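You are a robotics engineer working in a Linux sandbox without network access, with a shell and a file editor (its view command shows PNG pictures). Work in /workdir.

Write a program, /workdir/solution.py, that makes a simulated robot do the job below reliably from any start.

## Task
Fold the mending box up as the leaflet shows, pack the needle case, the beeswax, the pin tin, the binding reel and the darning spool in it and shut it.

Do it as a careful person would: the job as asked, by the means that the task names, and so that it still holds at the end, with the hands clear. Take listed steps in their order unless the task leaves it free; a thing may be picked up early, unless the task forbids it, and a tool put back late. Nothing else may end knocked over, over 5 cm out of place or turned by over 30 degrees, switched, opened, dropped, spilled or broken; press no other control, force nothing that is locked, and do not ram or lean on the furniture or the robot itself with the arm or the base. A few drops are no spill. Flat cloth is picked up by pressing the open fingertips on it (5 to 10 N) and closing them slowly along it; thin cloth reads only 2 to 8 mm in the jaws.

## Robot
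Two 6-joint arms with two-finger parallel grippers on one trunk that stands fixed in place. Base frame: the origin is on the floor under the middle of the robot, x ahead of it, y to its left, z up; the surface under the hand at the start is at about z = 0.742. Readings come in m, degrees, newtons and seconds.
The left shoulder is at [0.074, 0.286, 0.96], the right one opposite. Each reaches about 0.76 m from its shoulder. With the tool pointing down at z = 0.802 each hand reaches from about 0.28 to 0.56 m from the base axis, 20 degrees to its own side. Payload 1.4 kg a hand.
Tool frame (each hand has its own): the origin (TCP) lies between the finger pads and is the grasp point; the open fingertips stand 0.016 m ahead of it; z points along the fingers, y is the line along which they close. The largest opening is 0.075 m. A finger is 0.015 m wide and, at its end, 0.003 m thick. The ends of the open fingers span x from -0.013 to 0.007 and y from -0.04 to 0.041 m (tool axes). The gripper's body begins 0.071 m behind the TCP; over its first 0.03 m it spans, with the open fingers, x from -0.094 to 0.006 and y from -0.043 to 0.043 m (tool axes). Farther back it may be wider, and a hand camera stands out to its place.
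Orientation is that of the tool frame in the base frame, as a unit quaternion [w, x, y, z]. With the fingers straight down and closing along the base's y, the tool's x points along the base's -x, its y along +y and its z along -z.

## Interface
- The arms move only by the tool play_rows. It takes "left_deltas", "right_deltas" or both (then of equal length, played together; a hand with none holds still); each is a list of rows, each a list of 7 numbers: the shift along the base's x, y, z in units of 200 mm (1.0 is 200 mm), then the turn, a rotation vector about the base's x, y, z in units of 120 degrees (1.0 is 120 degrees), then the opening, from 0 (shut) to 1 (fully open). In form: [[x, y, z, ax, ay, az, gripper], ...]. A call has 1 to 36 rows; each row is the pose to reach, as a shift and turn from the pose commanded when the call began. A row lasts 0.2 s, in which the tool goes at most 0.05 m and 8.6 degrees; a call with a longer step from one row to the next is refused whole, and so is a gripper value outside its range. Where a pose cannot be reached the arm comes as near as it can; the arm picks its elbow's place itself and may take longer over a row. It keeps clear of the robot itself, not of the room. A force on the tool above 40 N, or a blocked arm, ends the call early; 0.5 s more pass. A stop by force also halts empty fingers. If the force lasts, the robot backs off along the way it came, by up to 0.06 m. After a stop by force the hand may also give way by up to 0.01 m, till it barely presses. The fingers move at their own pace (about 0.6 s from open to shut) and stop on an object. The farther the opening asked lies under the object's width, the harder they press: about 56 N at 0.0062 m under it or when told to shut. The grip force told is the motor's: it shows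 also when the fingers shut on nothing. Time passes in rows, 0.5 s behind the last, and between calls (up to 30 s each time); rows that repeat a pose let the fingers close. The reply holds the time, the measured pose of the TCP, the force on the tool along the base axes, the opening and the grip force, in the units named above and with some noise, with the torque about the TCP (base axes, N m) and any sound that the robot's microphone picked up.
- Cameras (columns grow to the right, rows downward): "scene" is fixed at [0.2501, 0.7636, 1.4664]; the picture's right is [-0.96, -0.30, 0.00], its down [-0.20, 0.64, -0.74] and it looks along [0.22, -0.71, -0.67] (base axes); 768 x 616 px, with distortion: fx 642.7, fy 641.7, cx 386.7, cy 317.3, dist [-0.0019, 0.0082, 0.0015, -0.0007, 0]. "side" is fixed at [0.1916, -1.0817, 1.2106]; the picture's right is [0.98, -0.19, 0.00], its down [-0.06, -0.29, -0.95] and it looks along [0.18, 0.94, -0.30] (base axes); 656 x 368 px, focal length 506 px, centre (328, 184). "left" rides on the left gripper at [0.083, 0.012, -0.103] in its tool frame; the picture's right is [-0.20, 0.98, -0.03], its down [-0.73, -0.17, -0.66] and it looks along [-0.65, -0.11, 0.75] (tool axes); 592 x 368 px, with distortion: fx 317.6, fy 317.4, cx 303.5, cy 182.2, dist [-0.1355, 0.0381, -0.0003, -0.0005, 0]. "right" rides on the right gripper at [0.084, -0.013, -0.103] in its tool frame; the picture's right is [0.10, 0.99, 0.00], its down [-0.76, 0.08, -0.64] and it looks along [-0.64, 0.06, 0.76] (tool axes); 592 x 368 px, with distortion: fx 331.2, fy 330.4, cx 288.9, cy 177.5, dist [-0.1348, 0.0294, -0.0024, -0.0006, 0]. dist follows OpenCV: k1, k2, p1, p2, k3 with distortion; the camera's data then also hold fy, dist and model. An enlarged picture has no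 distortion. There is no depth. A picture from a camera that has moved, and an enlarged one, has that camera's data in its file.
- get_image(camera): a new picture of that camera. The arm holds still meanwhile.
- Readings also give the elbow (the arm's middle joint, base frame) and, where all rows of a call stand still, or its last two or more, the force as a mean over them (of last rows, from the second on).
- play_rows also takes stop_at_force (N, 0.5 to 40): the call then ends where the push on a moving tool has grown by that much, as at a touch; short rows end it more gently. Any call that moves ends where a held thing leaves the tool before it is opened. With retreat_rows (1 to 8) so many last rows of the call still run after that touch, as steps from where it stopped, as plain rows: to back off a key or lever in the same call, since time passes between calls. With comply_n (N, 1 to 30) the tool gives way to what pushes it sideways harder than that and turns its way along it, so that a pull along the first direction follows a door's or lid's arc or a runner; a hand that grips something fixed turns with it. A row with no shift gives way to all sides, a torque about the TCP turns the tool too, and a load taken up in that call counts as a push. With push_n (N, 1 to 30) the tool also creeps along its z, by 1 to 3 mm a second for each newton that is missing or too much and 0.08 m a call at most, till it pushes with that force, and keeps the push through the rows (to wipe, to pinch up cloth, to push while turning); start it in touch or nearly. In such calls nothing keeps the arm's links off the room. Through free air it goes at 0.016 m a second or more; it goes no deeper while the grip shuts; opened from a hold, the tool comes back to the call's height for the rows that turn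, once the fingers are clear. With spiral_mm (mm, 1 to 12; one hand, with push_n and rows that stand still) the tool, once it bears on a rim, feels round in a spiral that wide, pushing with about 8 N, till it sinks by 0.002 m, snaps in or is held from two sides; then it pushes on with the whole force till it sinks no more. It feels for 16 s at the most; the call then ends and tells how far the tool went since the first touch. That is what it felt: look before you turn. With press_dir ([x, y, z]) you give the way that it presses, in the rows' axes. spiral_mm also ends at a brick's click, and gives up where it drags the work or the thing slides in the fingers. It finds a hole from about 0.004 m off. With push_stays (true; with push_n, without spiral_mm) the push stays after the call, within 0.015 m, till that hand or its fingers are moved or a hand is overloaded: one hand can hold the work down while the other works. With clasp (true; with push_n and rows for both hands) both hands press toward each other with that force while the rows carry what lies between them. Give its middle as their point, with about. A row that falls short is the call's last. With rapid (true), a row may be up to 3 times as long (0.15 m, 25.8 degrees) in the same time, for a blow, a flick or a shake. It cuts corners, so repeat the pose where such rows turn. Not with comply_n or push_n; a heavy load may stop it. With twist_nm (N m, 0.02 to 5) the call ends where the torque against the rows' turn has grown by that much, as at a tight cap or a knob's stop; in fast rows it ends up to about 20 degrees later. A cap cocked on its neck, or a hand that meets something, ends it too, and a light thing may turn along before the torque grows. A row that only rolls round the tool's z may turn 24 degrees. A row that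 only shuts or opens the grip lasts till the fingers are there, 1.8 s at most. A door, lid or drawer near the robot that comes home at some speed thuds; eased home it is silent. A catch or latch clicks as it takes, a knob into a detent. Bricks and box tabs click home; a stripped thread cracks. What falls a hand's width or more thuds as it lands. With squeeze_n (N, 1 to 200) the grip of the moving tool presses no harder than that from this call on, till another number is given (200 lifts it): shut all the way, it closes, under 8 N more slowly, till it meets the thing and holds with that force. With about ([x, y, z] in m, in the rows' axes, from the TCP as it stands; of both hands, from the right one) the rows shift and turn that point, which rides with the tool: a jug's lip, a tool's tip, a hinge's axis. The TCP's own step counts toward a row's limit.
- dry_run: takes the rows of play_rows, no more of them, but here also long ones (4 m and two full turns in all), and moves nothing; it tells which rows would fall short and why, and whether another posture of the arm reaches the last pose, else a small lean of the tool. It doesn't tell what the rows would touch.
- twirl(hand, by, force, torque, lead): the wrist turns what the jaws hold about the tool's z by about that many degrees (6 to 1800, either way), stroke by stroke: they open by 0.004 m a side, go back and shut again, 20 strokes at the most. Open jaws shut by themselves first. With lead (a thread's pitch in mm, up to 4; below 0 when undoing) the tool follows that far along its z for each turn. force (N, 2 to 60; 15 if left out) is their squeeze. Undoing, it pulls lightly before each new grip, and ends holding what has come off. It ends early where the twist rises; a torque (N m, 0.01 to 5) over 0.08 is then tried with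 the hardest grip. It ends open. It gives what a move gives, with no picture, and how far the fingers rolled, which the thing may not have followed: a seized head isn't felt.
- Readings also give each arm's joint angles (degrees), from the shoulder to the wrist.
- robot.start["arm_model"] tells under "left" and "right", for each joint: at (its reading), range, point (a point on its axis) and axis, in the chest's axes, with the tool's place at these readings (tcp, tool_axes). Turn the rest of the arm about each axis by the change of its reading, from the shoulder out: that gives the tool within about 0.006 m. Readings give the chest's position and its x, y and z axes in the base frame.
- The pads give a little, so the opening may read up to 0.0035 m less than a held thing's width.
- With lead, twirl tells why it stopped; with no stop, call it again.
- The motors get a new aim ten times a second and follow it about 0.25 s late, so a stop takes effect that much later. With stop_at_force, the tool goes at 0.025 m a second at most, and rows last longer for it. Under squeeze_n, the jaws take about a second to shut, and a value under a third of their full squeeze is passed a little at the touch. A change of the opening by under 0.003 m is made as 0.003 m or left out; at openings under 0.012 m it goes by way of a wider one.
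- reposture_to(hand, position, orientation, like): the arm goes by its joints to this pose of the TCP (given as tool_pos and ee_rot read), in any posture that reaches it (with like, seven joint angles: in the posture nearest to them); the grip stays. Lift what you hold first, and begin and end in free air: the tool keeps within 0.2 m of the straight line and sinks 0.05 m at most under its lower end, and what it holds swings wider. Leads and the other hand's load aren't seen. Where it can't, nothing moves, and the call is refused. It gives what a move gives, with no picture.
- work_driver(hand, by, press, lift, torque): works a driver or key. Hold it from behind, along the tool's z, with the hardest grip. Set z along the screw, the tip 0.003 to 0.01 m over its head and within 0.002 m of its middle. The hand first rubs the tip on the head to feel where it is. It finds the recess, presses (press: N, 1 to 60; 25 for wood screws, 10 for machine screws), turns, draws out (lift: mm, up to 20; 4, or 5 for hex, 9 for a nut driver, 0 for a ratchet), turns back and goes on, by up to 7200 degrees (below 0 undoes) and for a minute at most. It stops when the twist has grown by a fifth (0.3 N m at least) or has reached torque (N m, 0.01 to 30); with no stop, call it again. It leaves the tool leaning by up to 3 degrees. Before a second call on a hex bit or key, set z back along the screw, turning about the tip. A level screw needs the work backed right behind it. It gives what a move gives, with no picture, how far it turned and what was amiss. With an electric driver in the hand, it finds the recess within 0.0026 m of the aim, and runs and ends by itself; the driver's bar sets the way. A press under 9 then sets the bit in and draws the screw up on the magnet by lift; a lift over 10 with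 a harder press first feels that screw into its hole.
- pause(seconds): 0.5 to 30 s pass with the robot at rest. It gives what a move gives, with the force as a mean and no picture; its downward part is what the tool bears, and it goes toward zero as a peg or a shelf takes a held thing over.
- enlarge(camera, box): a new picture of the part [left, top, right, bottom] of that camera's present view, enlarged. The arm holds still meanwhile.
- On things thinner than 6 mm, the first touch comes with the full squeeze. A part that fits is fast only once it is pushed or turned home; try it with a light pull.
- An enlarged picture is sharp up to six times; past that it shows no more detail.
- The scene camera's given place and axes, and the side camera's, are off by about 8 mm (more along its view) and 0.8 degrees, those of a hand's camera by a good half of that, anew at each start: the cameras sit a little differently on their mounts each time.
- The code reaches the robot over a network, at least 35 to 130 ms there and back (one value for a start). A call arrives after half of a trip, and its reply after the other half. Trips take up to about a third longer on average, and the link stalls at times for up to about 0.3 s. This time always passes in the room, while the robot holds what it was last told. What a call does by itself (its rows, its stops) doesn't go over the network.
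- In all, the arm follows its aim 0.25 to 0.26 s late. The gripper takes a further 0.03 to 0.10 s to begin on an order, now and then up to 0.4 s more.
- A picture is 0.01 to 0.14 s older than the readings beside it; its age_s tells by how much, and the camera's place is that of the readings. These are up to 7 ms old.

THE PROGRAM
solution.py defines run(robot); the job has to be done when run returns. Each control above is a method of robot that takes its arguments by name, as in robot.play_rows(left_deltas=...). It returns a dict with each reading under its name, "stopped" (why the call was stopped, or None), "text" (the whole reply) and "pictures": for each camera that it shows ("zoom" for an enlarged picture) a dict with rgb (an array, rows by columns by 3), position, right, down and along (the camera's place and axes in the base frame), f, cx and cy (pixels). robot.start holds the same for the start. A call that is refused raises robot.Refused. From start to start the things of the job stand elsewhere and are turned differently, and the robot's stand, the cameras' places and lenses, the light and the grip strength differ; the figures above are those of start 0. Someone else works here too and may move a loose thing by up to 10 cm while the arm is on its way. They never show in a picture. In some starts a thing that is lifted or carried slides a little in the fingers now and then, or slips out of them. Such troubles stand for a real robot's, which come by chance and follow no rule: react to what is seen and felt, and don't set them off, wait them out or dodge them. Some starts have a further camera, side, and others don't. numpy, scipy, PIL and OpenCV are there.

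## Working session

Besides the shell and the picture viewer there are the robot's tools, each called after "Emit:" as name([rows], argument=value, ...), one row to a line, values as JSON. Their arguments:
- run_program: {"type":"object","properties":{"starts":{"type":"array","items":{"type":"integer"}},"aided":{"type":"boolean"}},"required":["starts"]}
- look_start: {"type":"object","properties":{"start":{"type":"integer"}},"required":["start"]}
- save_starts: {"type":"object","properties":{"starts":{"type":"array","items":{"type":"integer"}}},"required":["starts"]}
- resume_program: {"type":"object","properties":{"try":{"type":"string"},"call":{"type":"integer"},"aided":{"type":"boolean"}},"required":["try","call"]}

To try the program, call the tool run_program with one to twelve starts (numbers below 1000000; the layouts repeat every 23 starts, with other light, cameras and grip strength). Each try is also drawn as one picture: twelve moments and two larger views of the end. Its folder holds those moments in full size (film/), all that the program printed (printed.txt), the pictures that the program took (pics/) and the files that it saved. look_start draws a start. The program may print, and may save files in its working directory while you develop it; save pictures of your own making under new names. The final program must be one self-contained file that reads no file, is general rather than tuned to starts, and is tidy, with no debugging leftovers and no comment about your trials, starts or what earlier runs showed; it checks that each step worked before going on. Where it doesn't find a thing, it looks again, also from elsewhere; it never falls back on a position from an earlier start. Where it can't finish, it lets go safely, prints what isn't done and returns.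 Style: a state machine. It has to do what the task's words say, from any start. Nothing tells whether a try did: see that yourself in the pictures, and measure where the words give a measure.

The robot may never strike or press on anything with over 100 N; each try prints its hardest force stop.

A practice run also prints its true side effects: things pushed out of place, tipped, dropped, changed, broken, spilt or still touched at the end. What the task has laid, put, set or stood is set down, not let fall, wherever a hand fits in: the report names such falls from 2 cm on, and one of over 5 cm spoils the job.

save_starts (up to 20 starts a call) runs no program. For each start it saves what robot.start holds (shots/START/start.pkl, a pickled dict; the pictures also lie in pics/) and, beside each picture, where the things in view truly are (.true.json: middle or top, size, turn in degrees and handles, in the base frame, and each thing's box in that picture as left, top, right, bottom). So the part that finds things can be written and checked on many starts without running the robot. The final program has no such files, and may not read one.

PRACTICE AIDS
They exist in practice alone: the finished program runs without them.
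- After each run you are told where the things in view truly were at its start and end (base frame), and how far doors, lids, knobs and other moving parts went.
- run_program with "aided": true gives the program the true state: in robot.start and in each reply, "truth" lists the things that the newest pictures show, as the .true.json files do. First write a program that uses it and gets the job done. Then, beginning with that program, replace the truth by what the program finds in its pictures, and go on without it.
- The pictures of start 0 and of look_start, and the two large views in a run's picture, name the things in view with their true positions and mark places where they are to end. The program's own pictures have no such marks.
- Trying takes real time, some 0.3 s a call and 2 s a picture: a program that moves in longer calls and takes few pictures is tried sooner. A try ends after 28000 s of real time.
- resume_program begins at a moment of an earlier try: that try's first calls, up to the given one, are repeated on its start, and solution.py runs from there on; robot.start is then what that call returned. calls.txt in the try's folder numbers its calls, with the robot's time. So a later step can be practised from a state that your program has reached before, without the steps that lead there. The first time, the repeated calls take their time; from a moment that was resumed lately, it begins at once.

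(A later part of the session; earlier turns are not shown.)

View /tmp/m.png

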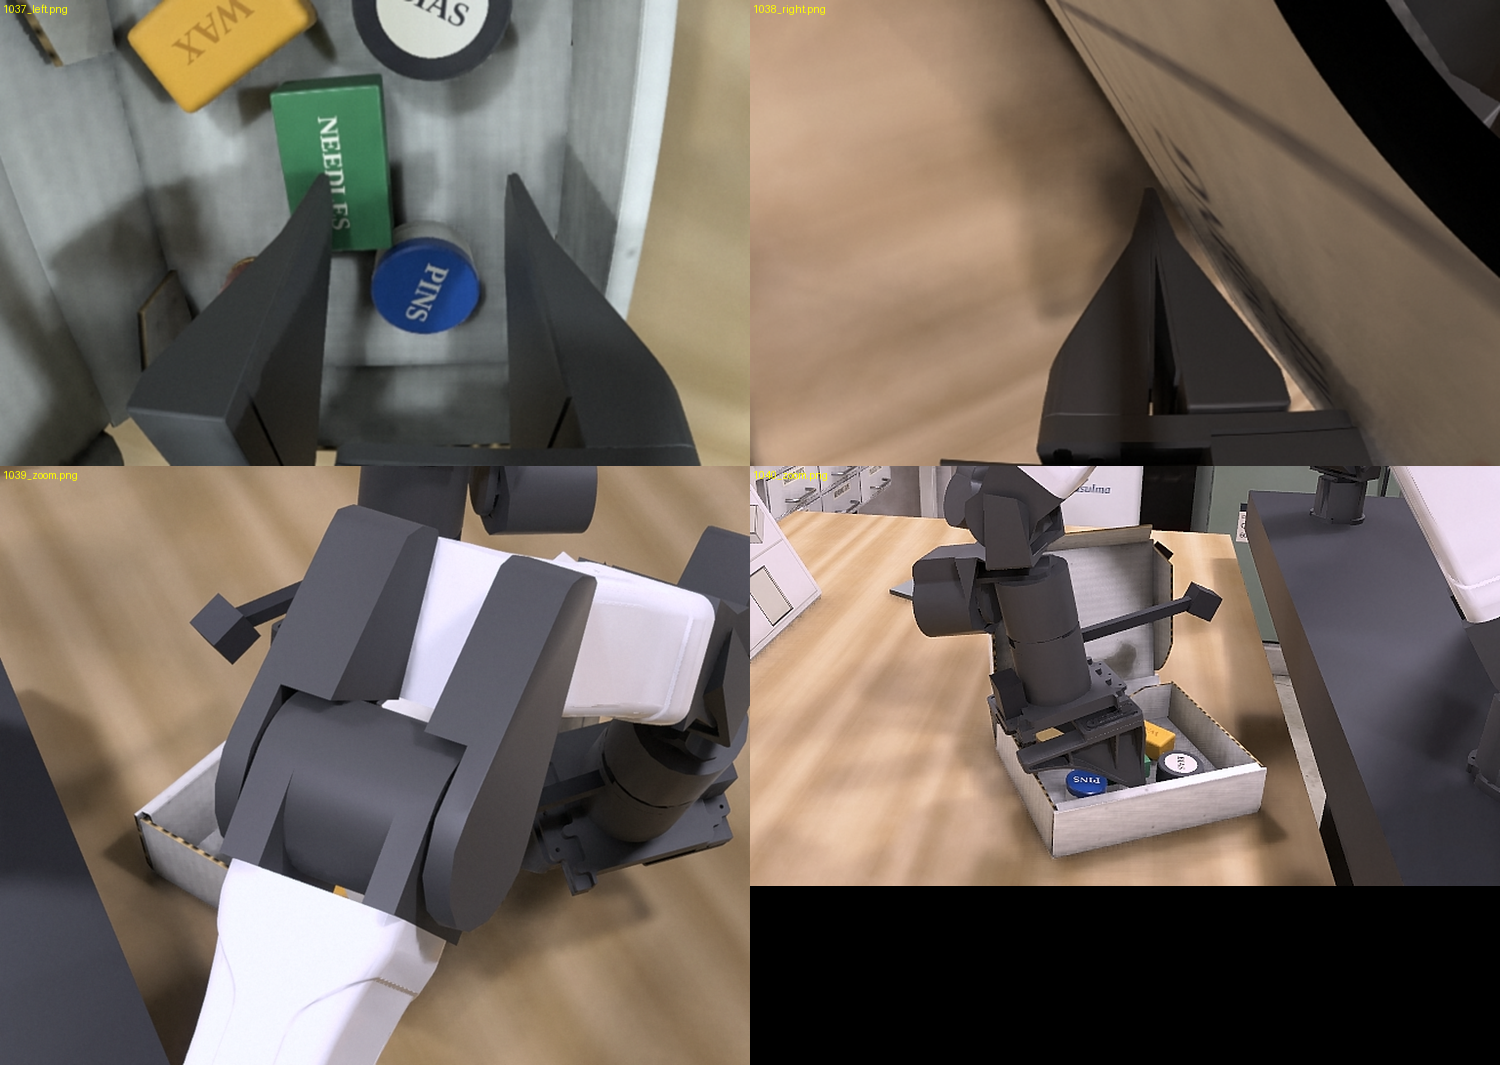

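```bash
cd /workdir; grep "after" runs/063_start272/log.txt | sed 's/.*TRUE//'; cat dev.py py.sh t7.py mock.py; sed -n '/^class Shot/,/^def fit/p' src/track.py | head -60
```

```text
 [0.313, 0.179, 0.747] -163.0 0 back=30.2 flap=56.7 lid=17.6 rearL=89.6 rearR=90.1 sideR=89.1 top=80.3 wingL=80.3 wingR=77.7
import pickle,sys,glob,time,os
MODS='base carton vision track things arm bench watch ways plan hands job debug'.split()
for m in MODS: exec(compile(open(f'/workdir/src/{m}.py').read(),f'/workdir/src/{m}.py','exec'))
np.set_printoptions(linewidth=200,suppress=True,precision=3)
#!/bin/bash
cd /workdir; cat > /workdir/_t.py; python3 /workdir/_t.py "$@"
from dev import *
def look(p):
    d=pickle.load(open(p,'rb')); sh=[]
    for s in d.pop('shots'):
        s['d']['rgb']=cv2.imdecode(s['d']['rgb'],1); v=unplain(s,{}); keep=dict(v.__dict__)
        v.colour = cv2.GaussianBlur(v.rgb.astype(np.float32), (0, 0), 0.8); v.pale = v.colour @ np.float32([0, 0.3, 0.7]); bright = v.colour.max(2)
        dark = (bright < 0.36 * np.percentile(bright, 90)).astype(np.uint8); size = max(9, int(v.f[0] / 160) | 1)
        v.dark = cv2.dilate(cv2.erode(dark, np.ones((size + 6, size + 6))), np.ones((size + 18, size + 18))); sh.append(v)
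    return unplain(d,{}),sh
if __name__=='__main__':
  for p in sys.argv[1:]:
    d,sh=look(p); t=time.time(); g=d['guess'].bent(); r=find_carton(g,sh,.032,12,d['worked']); tr=d['true']
    print(p[-8:-4],len(sh),'%.0fs'%(time.time()-t),'%d %.2f'%share(r.found),'%.1fmm'%(apart(tr.T,r.box.T)[0]/MM),{k:round(r.box[k]) for k in ('back','lid','flap','wingL','wingR')},[k for k in r.box.loose if in_doubt(r,sh,k,k in d['worked'])])
# kinematic mock robot; exec'd after dev
class Mock:
    Refused = Exception
    def __init__(s, start):
        s.start = start; s.state = {k: v for k, v in start.items() if k != 'pictures'}; s.state.update(stopped=None, text=''); s.rows = 0; s.bench = None
        s.cmd = {}
        for side in ('left', 'right'):
            w, x, y, z = start[side + '_ee_rot']; s.cmd[side] = pose(Rot.from_quat([x, y, z, w]).as_matrix(), start[side + '_tool_pos'])
    def adopt(s, b):
        s.bench = b
        for a in b.arms: s.cmd[a.side] = a.command.copy(); s.show(a.side, a.reading)
    def show(s, side, T):
        x, y, z, w = Rot.from_matrix(T[:3, :3]).as_quat(); s.state[side + '_ee_rot'] = [w, x, y, z]; s.state[side + '_tool_pos'] = T[:3, 3].tolist()
    def play_rows(s, **kw):
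        s.sq = kw.get('squeeze_n', s.__dict__.get('sq'))
        for side in ('left', 'right'):
            rows = kw.get(side + '_deltas')
            if rows:
                assert 1 <= len(rows) <= 36 and np.isfinite(rows).all()
                r = np.array(rows[-1]); T = s.cmd[side]
                s.cmd[side] = T = pose(rot(r[3:6] * 120 * DEG) @ T[:3, :3], T[:3, 3] + r[:3] * 0.2)
                if s.bench: a = getattr(s.bench, side); T = a.chain(a.goal)[0]
                s.show(side, T); s.state[side + '_grip_width'] = max(r[6] * OPEN, {14: 0.03, 6: 0.037}.get(s.__dict__.get('sq'), 0.0085)); n = len(rows)
        s.state['clock'] += 0.2 * n + 0.6
        return dict(s.state)
    def pause(s, seconds): s.state['clock'] += seconds; return dict(s.state)
    def get_image(s, camera): return dict(s.state, pictures=s.start['pictures'])
    def enlarge(s, camera, box): return dict(s.state, pictures={'zoom': s.start['pictures'][camera]})
class Shot(View):
    """A view made ready for finding the carton's edges. `slack` is the doubt in its pose (rad, m), `white` the card's colour."""

    def __init__(self, pic, T=None, balls=np.zeros((0, 4)), slack=(0.1 * DEG, 0.5 * MM), white=None):
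        super().__init__(pic)
        self.T = self.T if T is None else T
        self.balls, self.slack, self.white = balls, np.repeat(slack, 3), white
        self.colour = cv2.GaussianBlur(self.rgb.astype(np.float32), (0, 0), 0.8)
        self.pale = self.colour @ np.float32([0, 0.3, 0.7])
        bright = self.colour.max(2)
        dark = (bright < 0.36 * np.percentile(bright, 90)).astype(np.uint8)
        size = max(9, int(self.f[0] / 160) | 1)
        self.dark = cv2.dilate(cv2.erode(dark, np.ones((size + 6, size + 6))), np.ones((size + 18, size + 18)))

    def covers(self, P, T):
        return self.inside(self.project(P, T), 6) & ~behind(self.balls, P, T[:3, 3])

    def shows(self, P, T):
        return self.covers(P, T) & (sample(self.dark, self.project(P, T)) == 0)

    def card_colour(self, blank):
        P = apply(blank.T, np.vstack([np.mgrid[-80:81:10, -150:281:10, 1:2].reshape(3, -1).T * MM, EDGE_AT - 6 * MM * EDGE_OUT]))
        return np.percentile(sample(self.colour, self.project(P[self.shows(P, self.T)])), 60, axis=0)

    def edges(self, box, T, masked=True):
        """The edges in sight: panel numbers, flat points, pixels, outward normals, and whether it must get darker outward."""
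        eye, R = T[:3, 3], box.stack[EDGE_OF, :3, :3]
        toward = np.einsum('nij,ni->nj', R, eye - box.outline())
        toward /= np.linalg.norm(toward, axis=1, keepdims=True)
        facing = np.sign(((eye - box.stack[:, :3, 3]) * box.stack[:, :3, 2]).sum(1))
        slant = (toward * EDGE_OUT).sum(1, keepdims=True)
        rim = (EDGE_OUT * toward[:, 2:] - UP * slant) / np.hypot(slant, toward[:, 2:])
        flat = EDGE_AT + facing[EDGE_OF, None] * np.where(IS_CUT[:, None], UP, rim) * THICK / 2
        P, out = box.carry(EDGE_OF, flat), np.einsum('nij,nj->ni', R, EDGE_OUT)
        U = self.project(P, T)
        t = self.project(P + np.cross(R[:, :, 2], out) * MM, T) - U
        length = np.linalg.norm(t, axis=1)
        n = t[:, ::-1] * (1, -1) / (length[:, None] + 1e-9)
        n *= np.sign((n * (self.project(P + out * MM, T) - U)).sum(1))[:, None]
        darker = IS_CUT & ((slant[:, 0] > 0.25) | (P[:, 2] < box.T[2, 3] + 5 * MM))
        ok = (IS_CUT | (facing != facing[PARENT])[EDGE_OF]) & (length > 0.25 * MM * self.f[0] / np.linalg.norm(P - eye, axis=1))
        if masked:
            ok &= self.shows(P, T)
        ok[ok] = ~box.hides(eye, P[ok], EDGE_OF[ok])
        return EDGE_OF[ok], flat[ok], U[ok], n[ok], darker[ok]

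    def contrast(self, U, n, darker, offsets):
        """The step in colour across an edge, at each offset along its normal, and the brightness there."""
        steps = np.r_[offsets[0] - 0.5, offsets, offsets[-1] + 0.5]
        C = sample(self.colour, U[:, None] + n[:, None] * steps[None, :, None])
        D = C[:, :-2] - C[:, 2:]
        D = np.where(darker[:, None], D @ vec(0, 0.3, 0.7), np.abs(D).max(2))
        D[(C[:, :-2].min(2) == 0) | (C[:, 2:].min(2) == 0)] = 0
        return D, C[:, 1:-1].mean(2) + 20

    def match(self, box, T, radius):
        """For each edge point in sight the nearest strong edge of the picture."""
        index, flat, U, n, darker = self.edges(box, T)
        s = np.arange(-radius, radius + 0.1, 0.5)
        D, level = self.contrast(U, n, darker, s)
```

```bash
cd /workdir && grep -n "SAVED shut" runs/061_start272/log.txt; awk '/== steadying/{p=1} p' runs/061_start272/log.txt | cut -c1-170; ls runs/060_start272/pics/*.png | sed 's/.*\///' | sort -n | tail -40 | head -14 | tr '\n' ' '; cat runs/060_start272/pics/1000_left.json
```

```text
230:[944 1536s] SAVED shut_lid
[961 1564s] == steadying left depth=10 skew=-30 flip=-1 0.75
[965 1570s]   glance 733 0.85 ERR 1.4mm 0.3 
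[969 1576s] == lid_push right x=0 tilt=52 bearing=140 roll=0 0.87
[973 1582s]   glance 420 0.84 ERR 1.5mm 0.3 
[978 1590s]     . raise err [-0.36 -7.17  6.51] F 1.8 w 0.0 lid=3/8
[981 1592s]     . raise err [-0.45 -0.1   2.99] F 0.9 w 0.0 lid=5/15
[983 1595s]     . raise err [ 0.06  2.56 -0.7 ] F 0.7 w 0.0 lid=7/20
[985 1597s]     . raise err [0.02 1.11 1.34] F 1.3 w 0.0 lid=13/28
[987 1599s]     . lower err [ 3.15 -2.2   2.55] F 2.5 w 0.0 lid=24/32
[989 1600s]     . lower err [  2.73 -10.25   8.49] F 3.6 w 0.0 back=91/90 lid=36/34
[991 1602s]     . lower err [ 2.8  -8.6   9.06] F 3.0 w 0.0 back=91/90 lid=42/42
[993 1603s]     . lower err [ 3.37 -8.3   8.21] F 3.0 w 0.0 back=91/90 lid=49/50
[995 1604s]     . lower err [ 2.46 -4.79  3.16] F 3.2 w 0.0 back=91/90 lid=58/58
[999 1607s]   lowered 170 0.93 ERR 0.9mm 0.4 
[999 1607s] == tucking left x=0 skew=-15 flip=-1 0.9
[1003 1612s]   glance 393 0.96 ERR 0.3mm 0.4 
[1018 1628s]     . tuck err [-0.98 -0.38 -1.36] F 2.4 w 44.7 flap=66/70 lid=65/63
[1021 1630s]     . tuck err [-1.27 -1.15 -0.17] F 3.3 w 44.9 flap=81/90 lid=68/65
[1025 1633s]     . tuck err [-0.97 -1.17 -0.66] F 3.8 w 44.9 back=85/90 flap=86/103 lid=76/68
[1027 1634s]     . tuck err [-0.79 -0.64  0.35] F 4.0 w 44.9 back=85/90 flap=97/111 lid=78/72
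[1029 1636s]     . tuck err [-0.85 -0.92  0.82] F 4.0 w 44.9 back=86/90 flap=98/111 lid=84/78
[1031 1637s]     . free err [-1.61  0.83  1.02] F 2.0 w 49.0 back=86/90 flap=90/97 lid=83/79
[1033 1638s]     . free err [-0.96  2.    0.04] F 2.0 w 51.9 back=86/90 flap=90/97 lid=83/79
[1035 1640s]     . free err [-1.46  1.78  0.27] F 2.0 w 51.9 back=86/90 flap=90/97 lid=83/79
[1037 1641s]     . shut err [-2.93 -0.16 -0.52] F 4.0 w 51.9 flap=85/90 lid=94/90
[1039 1643s]     . press err [-4.05 -0.09  0.31] F 12.0 w 51.9 flap=85/90 lid=94/90
[1046 1664s]   survey (0.380 0.198 -140) back=88 lid=95 426 0.74 wingR ERR 2.4mm 0.3 
[1048 1672s]   survey (0.381 0.199 -140) back=87 lid=96 529 0.76 ERR 1.3mm 0.3 wingR-7
[1050 1680s] END | TRUE [0.38, 0.199, 0.747] -140.0 0 earL=89.6 earR=89.5 flap=85 front=89.4 inner=97.9 lid=94.6 sideL=90.3 top=81 wingL=88.4
942_zoom.png 943_zoom.png 944_zoom.png 945_zoom.png 947_zoom.png 948_zoom.png 949_left.png 961_zoom.png 962_zoom.png 964_zoom.png 965_zoom.png 966_left.png 973_zoom.png 974_zoom.png {"position": [0.2411, 0.2163, 1.035], "right": [-0.4288, 0.8791, -0.2084], "down": [0.7567, 0.4754, 0.4487], "along": [0.4935, 0.0347, -0.869], "f": 392.8, "cx": 296.4, "cy": 180.0, "fy": 393.0, "dist": [-0.1713, 0.0269, -0.0, -0.0007, 0], "model": "radial", "age_s": 0.031}
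```

```bash
cd /workdir && ls && wc -l src/*.py && cat build.sh final.sh dryall.sh
```

```text
__pycache__
_t.py
ba.py
build.sh
data.py
dev.py
dry.py
dryall.sh
ed.py
feas.py
feas2.py
final.sh
flat.py
kfit.py
kfit2.py
kfit3.py
kp.py
last.sh
lg.sh
lint.py
mk.sh
mock.py
mont.py
old
pic.py
pics
plot.py
py.sh
rect.py
runs
shots
solution.py
src
src_057
src_059
src_060
start0
t1.py
t10.py
t11.py
t12.py
t13.py
t14.py
t15.py
t16.py
t17.py
t2.py
t3.py
t4.py
t5.py
t6.py
t7.py
t8.py
t9.py
top.py
tr.py
why.py
   295 src/arm.py
   110 src/base.py
   124 src/bench.py
   145 src/carton.py
    93 src/debug.py
    24 src/e.py
   294 src/hands.py
   205 src/job.py
     1 src/k.py
    19 src/p.py
   177 src/plan.py
     3 src/r.py
   186 src/things.py
   252 src/track.py
    48 src/vision.py
   242 src/watch.py
   362 src/ways.py
    46 src/x.py
  2626 total
#!/bin/bash
# dev build; extra modules (e.g. r) are appended
cd /workdir/src; cat $(for m in base carton vision track things arm bench watch ways plan hands job debug "$@"; do echo $m.py; done) > ../solution.py; python3 -m py_compile ../solution.py
#!/bin/bash
# tidy build
cd /workdir/src; cat $(for m in base carton vision track things arm bench watch ways plan hands job; do echo $m.py; done) | grep -v '#D$' > ../solution.py; cd ..; python3 -m py_compile solution.py && python3 lint.py
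#!/bin/bash
cd /workdir; rm -f /tmp/dry_*.txt; echo ${@:-$(seq 0 22)} | tr ' ' '\n' | xargs -P2 -I{} sh -c 'python3 dry.py {} > /tmp/dry_{}.txt 2>&1'
cat /tmp/dry_*.txt | grep -v "^The box\|^Not done" | cut -c1-150
```

```bash
cd /workdir && cat src/job.py
```

```text
# ---------------------------------------------------------------------------------------------
# The job, as a state machine. After every action the next state is read from what was seen.
# ---------------------------------------------------------------------------------------------

POSTURES = [dict(tilt=tilt, bearing=bearing, roll=roll, follow=follow) for tilt, step in ((0, 360), (20, 60), (40, 45))
            for bearing in range(0, 360, step) for roll in range(0, 360, 45) for follow in (0, 0.7)]
State = namedtuple('State', 'task due action tries')


class Job(Hands):
    def __init__(self, robot):
        super().__init__(robot)
        self.ready, self.upset = False, False
        self.squared, self.packed, self.bends, self.tries = set(), set(), {}, Counter()

    def states(self):
        """The states in the leaflet's order: the task, whether it is still due, its action, and how often that may run."""
        def open_tray(due):
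            return lambda: not self.box.locked and due()

        return [State('clear the hands', lambda: self.upset, self.recover, 30),
                State('find the box', lambda: not self.ready, self.prepare, 3),
                State('raise the side walls', open_tray(self.low_sides), self.raise_side, 16),
                State('fold in the ears', self.open_ears, self.fold_ear, 14),
                State('raise the front wall', open_tray(lambda: self.under(14, ['front'])), lambda: self.rock('front', [65], 0), 5),
                State('square the side walls', open_tray(lambda: set(SIDES) - self.squared), self.square_side, 14),
                State('lock the front wall', lambda: not self.box.locked, self.roll_front, 6),
                State('press the tabs home', lambda: self.clicks < 2 and self.tries['press the tabs home'] < 4, self.seat_tabs, 4),
                State('raise the back wall', lambda: self.under(22, ['back']), self.raise_back, 5),
                State('fold the wings and the flap', lambda: not self.lid_down() and self.under(82, WINGS) + self.under(42, ['flap']),
                      self.fold_edge, 14),
                State('pack the items', lambda: len(self.packed) < len(KINDS), self.pack, 20),
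                State('shut the lid', lambda: self.box['back'] + self.box['lid'] < 176, self.shut, 5)]

    def run(self):
        """Go from state to state till nothing is due, or a state has had its tries or runs into the same trouble again and again."""
        troubles = Counter()
        while state := next((state for state in self.states() if state.due()), None):
            if self.tries[state.task] == state.tries or max(troubles.values(), default=0) > 6:
                break
            if self.ready and not self.tries[state.task]: save(self, state.task.split()[0] + '_' + state.task.split()[2])  #D
            self.tries[state.task] += 1
            try:
                state.action()
                self.setbacks *= state.action == self.recover
            except Exception as trouble:
                log('STUCK', state.task, trouble if isinstance(trouble, Stuck) else __import__('traceback').format_exc()); save(self, 'stuck%d' % SPY.n)  #D
                troubles[state.task, str(trouble)] += 1
                self.upset, self.setbacks = True, self.setbacks + 1
        with suppress(Stuck, self.robot.Refused):
            self.let_go()
        final(self)  #D
        if state:
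            print('Not done: %s.' % ', '.join(state.task for state in self.states()[1:] if state.due()))
            print(*('Trouble in trying to %s: %s.' % pair for pair in troubles), sep='\n')
        else:
            print('The box is folded, packed and shut.')

    def under(self, angle, creases):
        return [name for name in creases if self.box[name] < angle]

    def low_sides(self):
        """The side walls that are yet to be raised; one that has just sprung back a little too far gets one more go."""
        return [side for side in SIDES if len(self.under(50, ears_of(side))) == 2
                and self.box[side] < (83 if side in self.worked and self.tries[side] < 3 else 70)]

    def open_ears(self):
        """The ears that are neither folded in nor held by the wall behind them."""
        return [ear for ear in self.under(80, EARS)
                if self.under(40, ['front' if ear.startswith('ear') else 'back']) and ear in self.box.loose]

    def lid_down(self):
        return self.box['back'] + self.box['lid'] > 135

    def overbend(self, crease, usual, wanted):
        """How far to bend a crease: farther than last time, if it then sprang back a little too far."""
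        short = wanted - self.box[crease]
        return np.clip(self.bends.get(crease, 0) + min(short, 10), usual, usual + 20) if short < 22 else usual

    def bend(self, steps):
        before, plan = self.box, self.work(steps)
        crease = plan.step.worked[0]
        self.bends[crease] = plan.option.get('angle', 0)
        self.tries[crease] += 1
        if self.box[crease] < min(before[crease] + 5, 60):
            raise Stuck('the crease %s has not bent' % crease)

    def recover(self):
        self.let_go()
        if self.ready:
            self.survey(*self.worked)
        self.upset = False

    def prepare(self):
        self.find_blank()
        self.map_ground([self.fixed_shot(min(self.fixed))])
        shots = [shot for arm in self.arms for shot in self.calibrate(arm)]
        for y in (0.35, 0.1, -0.1):
            shots += self.view_from(vec(0.42, y, self.table), 0.42)
        self.park(*self.arms)
        self.refind_blank()
        self.map_ground(shots + [self.fixed_shot(min(self.fixed))])
        self.seek_items(KINDS)
        self.ground.mark_board(self.items.values())
        show_ground(self, shots)  #D
        self.ready = True

    def raise_side(self):
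        """A flat side wall gives no hold; so one of its ears is lifted first, and the wall swung up by that in two goes."""
        steps = []
        for side in self.low_sides():
            ears = ears_of(side)
            if self.box[side] < 25 and len(self.under(18, ears)) == 2:
                near = [(x, y) for x, y in FLOOR if x * hand_of(side) >= 0 or self.setbacks > 2]  # The blank pivots on a far pin.
                steps += [Step(ear_lift, choices(ear=[ear], flip=FLIPS, misses=[self.tries[ear]]), [ear], pin=(20, near)) for ear in ears]
            else:
                ear = max(ears, key=self.box.angles.get)
                angle, backward, dwell = (85, 0, 0) if self.box[side] < 25 else (152, 12, 10)
                options = choices(ear=[ear], twist=(0, 12, 24, 36), skew=range(-50, 71, 15), flip=FLIPS, angle=[angle], backward=[backward])
                steps.append(Step(side_fold, options, [side, ear], dwell))
        self.bend(steps)

    def fold_ear(self):
        self.bend([Step(ear_fold, [dict(posture, ear=ear, angle=self.overbend(ear, 153, 89)) for posture in POSTURES],
                        [ear], 8, (12, FLOOR))
                   for ear in self.open_ears()])
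        self.squared.clear()

    def rock(self, crease, angles, dwell):
        options = choices(crease=[crease], side=SIDES, along=(40, 28), skew=(0, 10, 20, 30, 38, 42, 46), flip=FLIPS, angle=angles)
        self.bend([Step(rocking, options, [crease], dwell)])

    def raise_back(self):
        self.rock('back', (90, 84, 78), 10)

    def square_side(self):
        steps = [carry_step([side], [], [95 - self.box[side]], worked=[side], dwell=5) for side in SIDES if side not in self.squared]
        self.squared.update(self.work(steps).step.worked)

    def roll_front(self):
        """The narrow top cannot be told from the inner wall by sight, but it is always the first to bend."""
        curl = self.box['top'] + self.box['inner']
        top = min(0.9 * curl, 56)
        self.box = self.box.bent(top=top, inner=curl - top)
        self.squared, self.clicks = set(), 0
        options = choices(x=(-30, 0, 30), skew=(-40, -20, 0, 20, 40), flip=FLIPS, tilt=(20, 30, 40))
        try:
            self.work([Step(rolling, options, ['front', 'inner'], pin=(25, list(itertools.product((-50, -25, 0, 25, 50), (10, 35)))))])
        except Cramped:
            self.raise_back()  # With its lid off the table the carton needs less room.

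    def seat_tabs(self):
        x, force = [(0, 22), (50, 26), (-50, 26), (0, 30)][self.tries['press the tabs home'] - 1]
        self.work([Step(seating, choices(x=[x], force=[force], skew=(-20, 0, 20), roll=range(0, 360, 30)), ['front'])])

    def fold_edge(self):
        """Wings take two goes, as the wrist cannot turn far enough for one."""
        bends = [('flap', self.overbend('flap', 108, 52), 0)] if self.box['flap'] < 42 else []
        bends += [(wing, 100, 0) if self.box[wing] < 30 else (wing, self.overbend(wing, 150, 89), 10) for wing in self.under(82, WINGS)]
        self.bend([Step(edge_fold, choices(panel=[panel], along=(-40, 40), skew=range(-60, 61, 15), flip=FLIPS, twist=(0, 18, 35),
                                           sink=(0, 20, 40) if panel == 'flap' else (0, 25), angle=[angle]), [panel], dwell)
                   for panel, angle, dwell in bends])

    def pack(self):
        """Pack the item that is hardest to reach; after the last one, see that all lie where the lid can shut over them."""
        self.worked, left = (), [name for name in KINDS if name not in self.packed]
        found = set(left) - set(self.seek_items(left))
        if not found:
            raise Stuck('the %s is nowhere to be seen' % left[0])
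        name = max(sorted(found), key=lambda name: min(np.linalg.norm(self.items[name].T[:3, 3] - arm.base) for arm in self.arms))
        try:
            self.transfer(name)
        except Cramped:
            if not stowed(self.box, self.items[name]):
                raise
        self.packed.add(name)
        if len(self.packed) == len(KINDS):
            unseen = self.spot_items(KINDS, self.view_from(self.box.at(0, 0), 0.26))
            if unseen:
                self.seek_items(unseen)
            self.packed = {name for name, item in self.items.items() if stowed(self.box, item)}
            self.survey()

    def shut(self):
        def team_at(*terms):
            if self.box not in stocks:
                stocks[self.box] = [Repertoire(self.box, step) for step in steps]
            return self.duet(stocks[self.box][0], stocks[self.box][1:], *terms)

        stocks, skews = {}, range(-45, 46, 15)
        steps = [Step(lid_push, choices(x=(-30, 0, 30), tilt=(30, 40, 52), bearing=range(120, 241, 20), roll=(-30, 0, 30, 150, 180, 210))),
                 Step(steadying, choices(depth=(8, 10, 13), skew=skews, flip=FLIPS)),
                 Step(tucking, choices(x=(-25, 0, 25), skew=skews, flip=FLIPS))]
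        push, hold, tuck = self.arrange(team_at)
        self.worked = ('back', 'lid', 'flap')
        self.lower_lid(push, hold)
        self.tuck_flap(push, tuck)
        self.survey('back', 'lid')


def run(robot):
    robot = spy(robot)  #D
    Job(robot).run()
```

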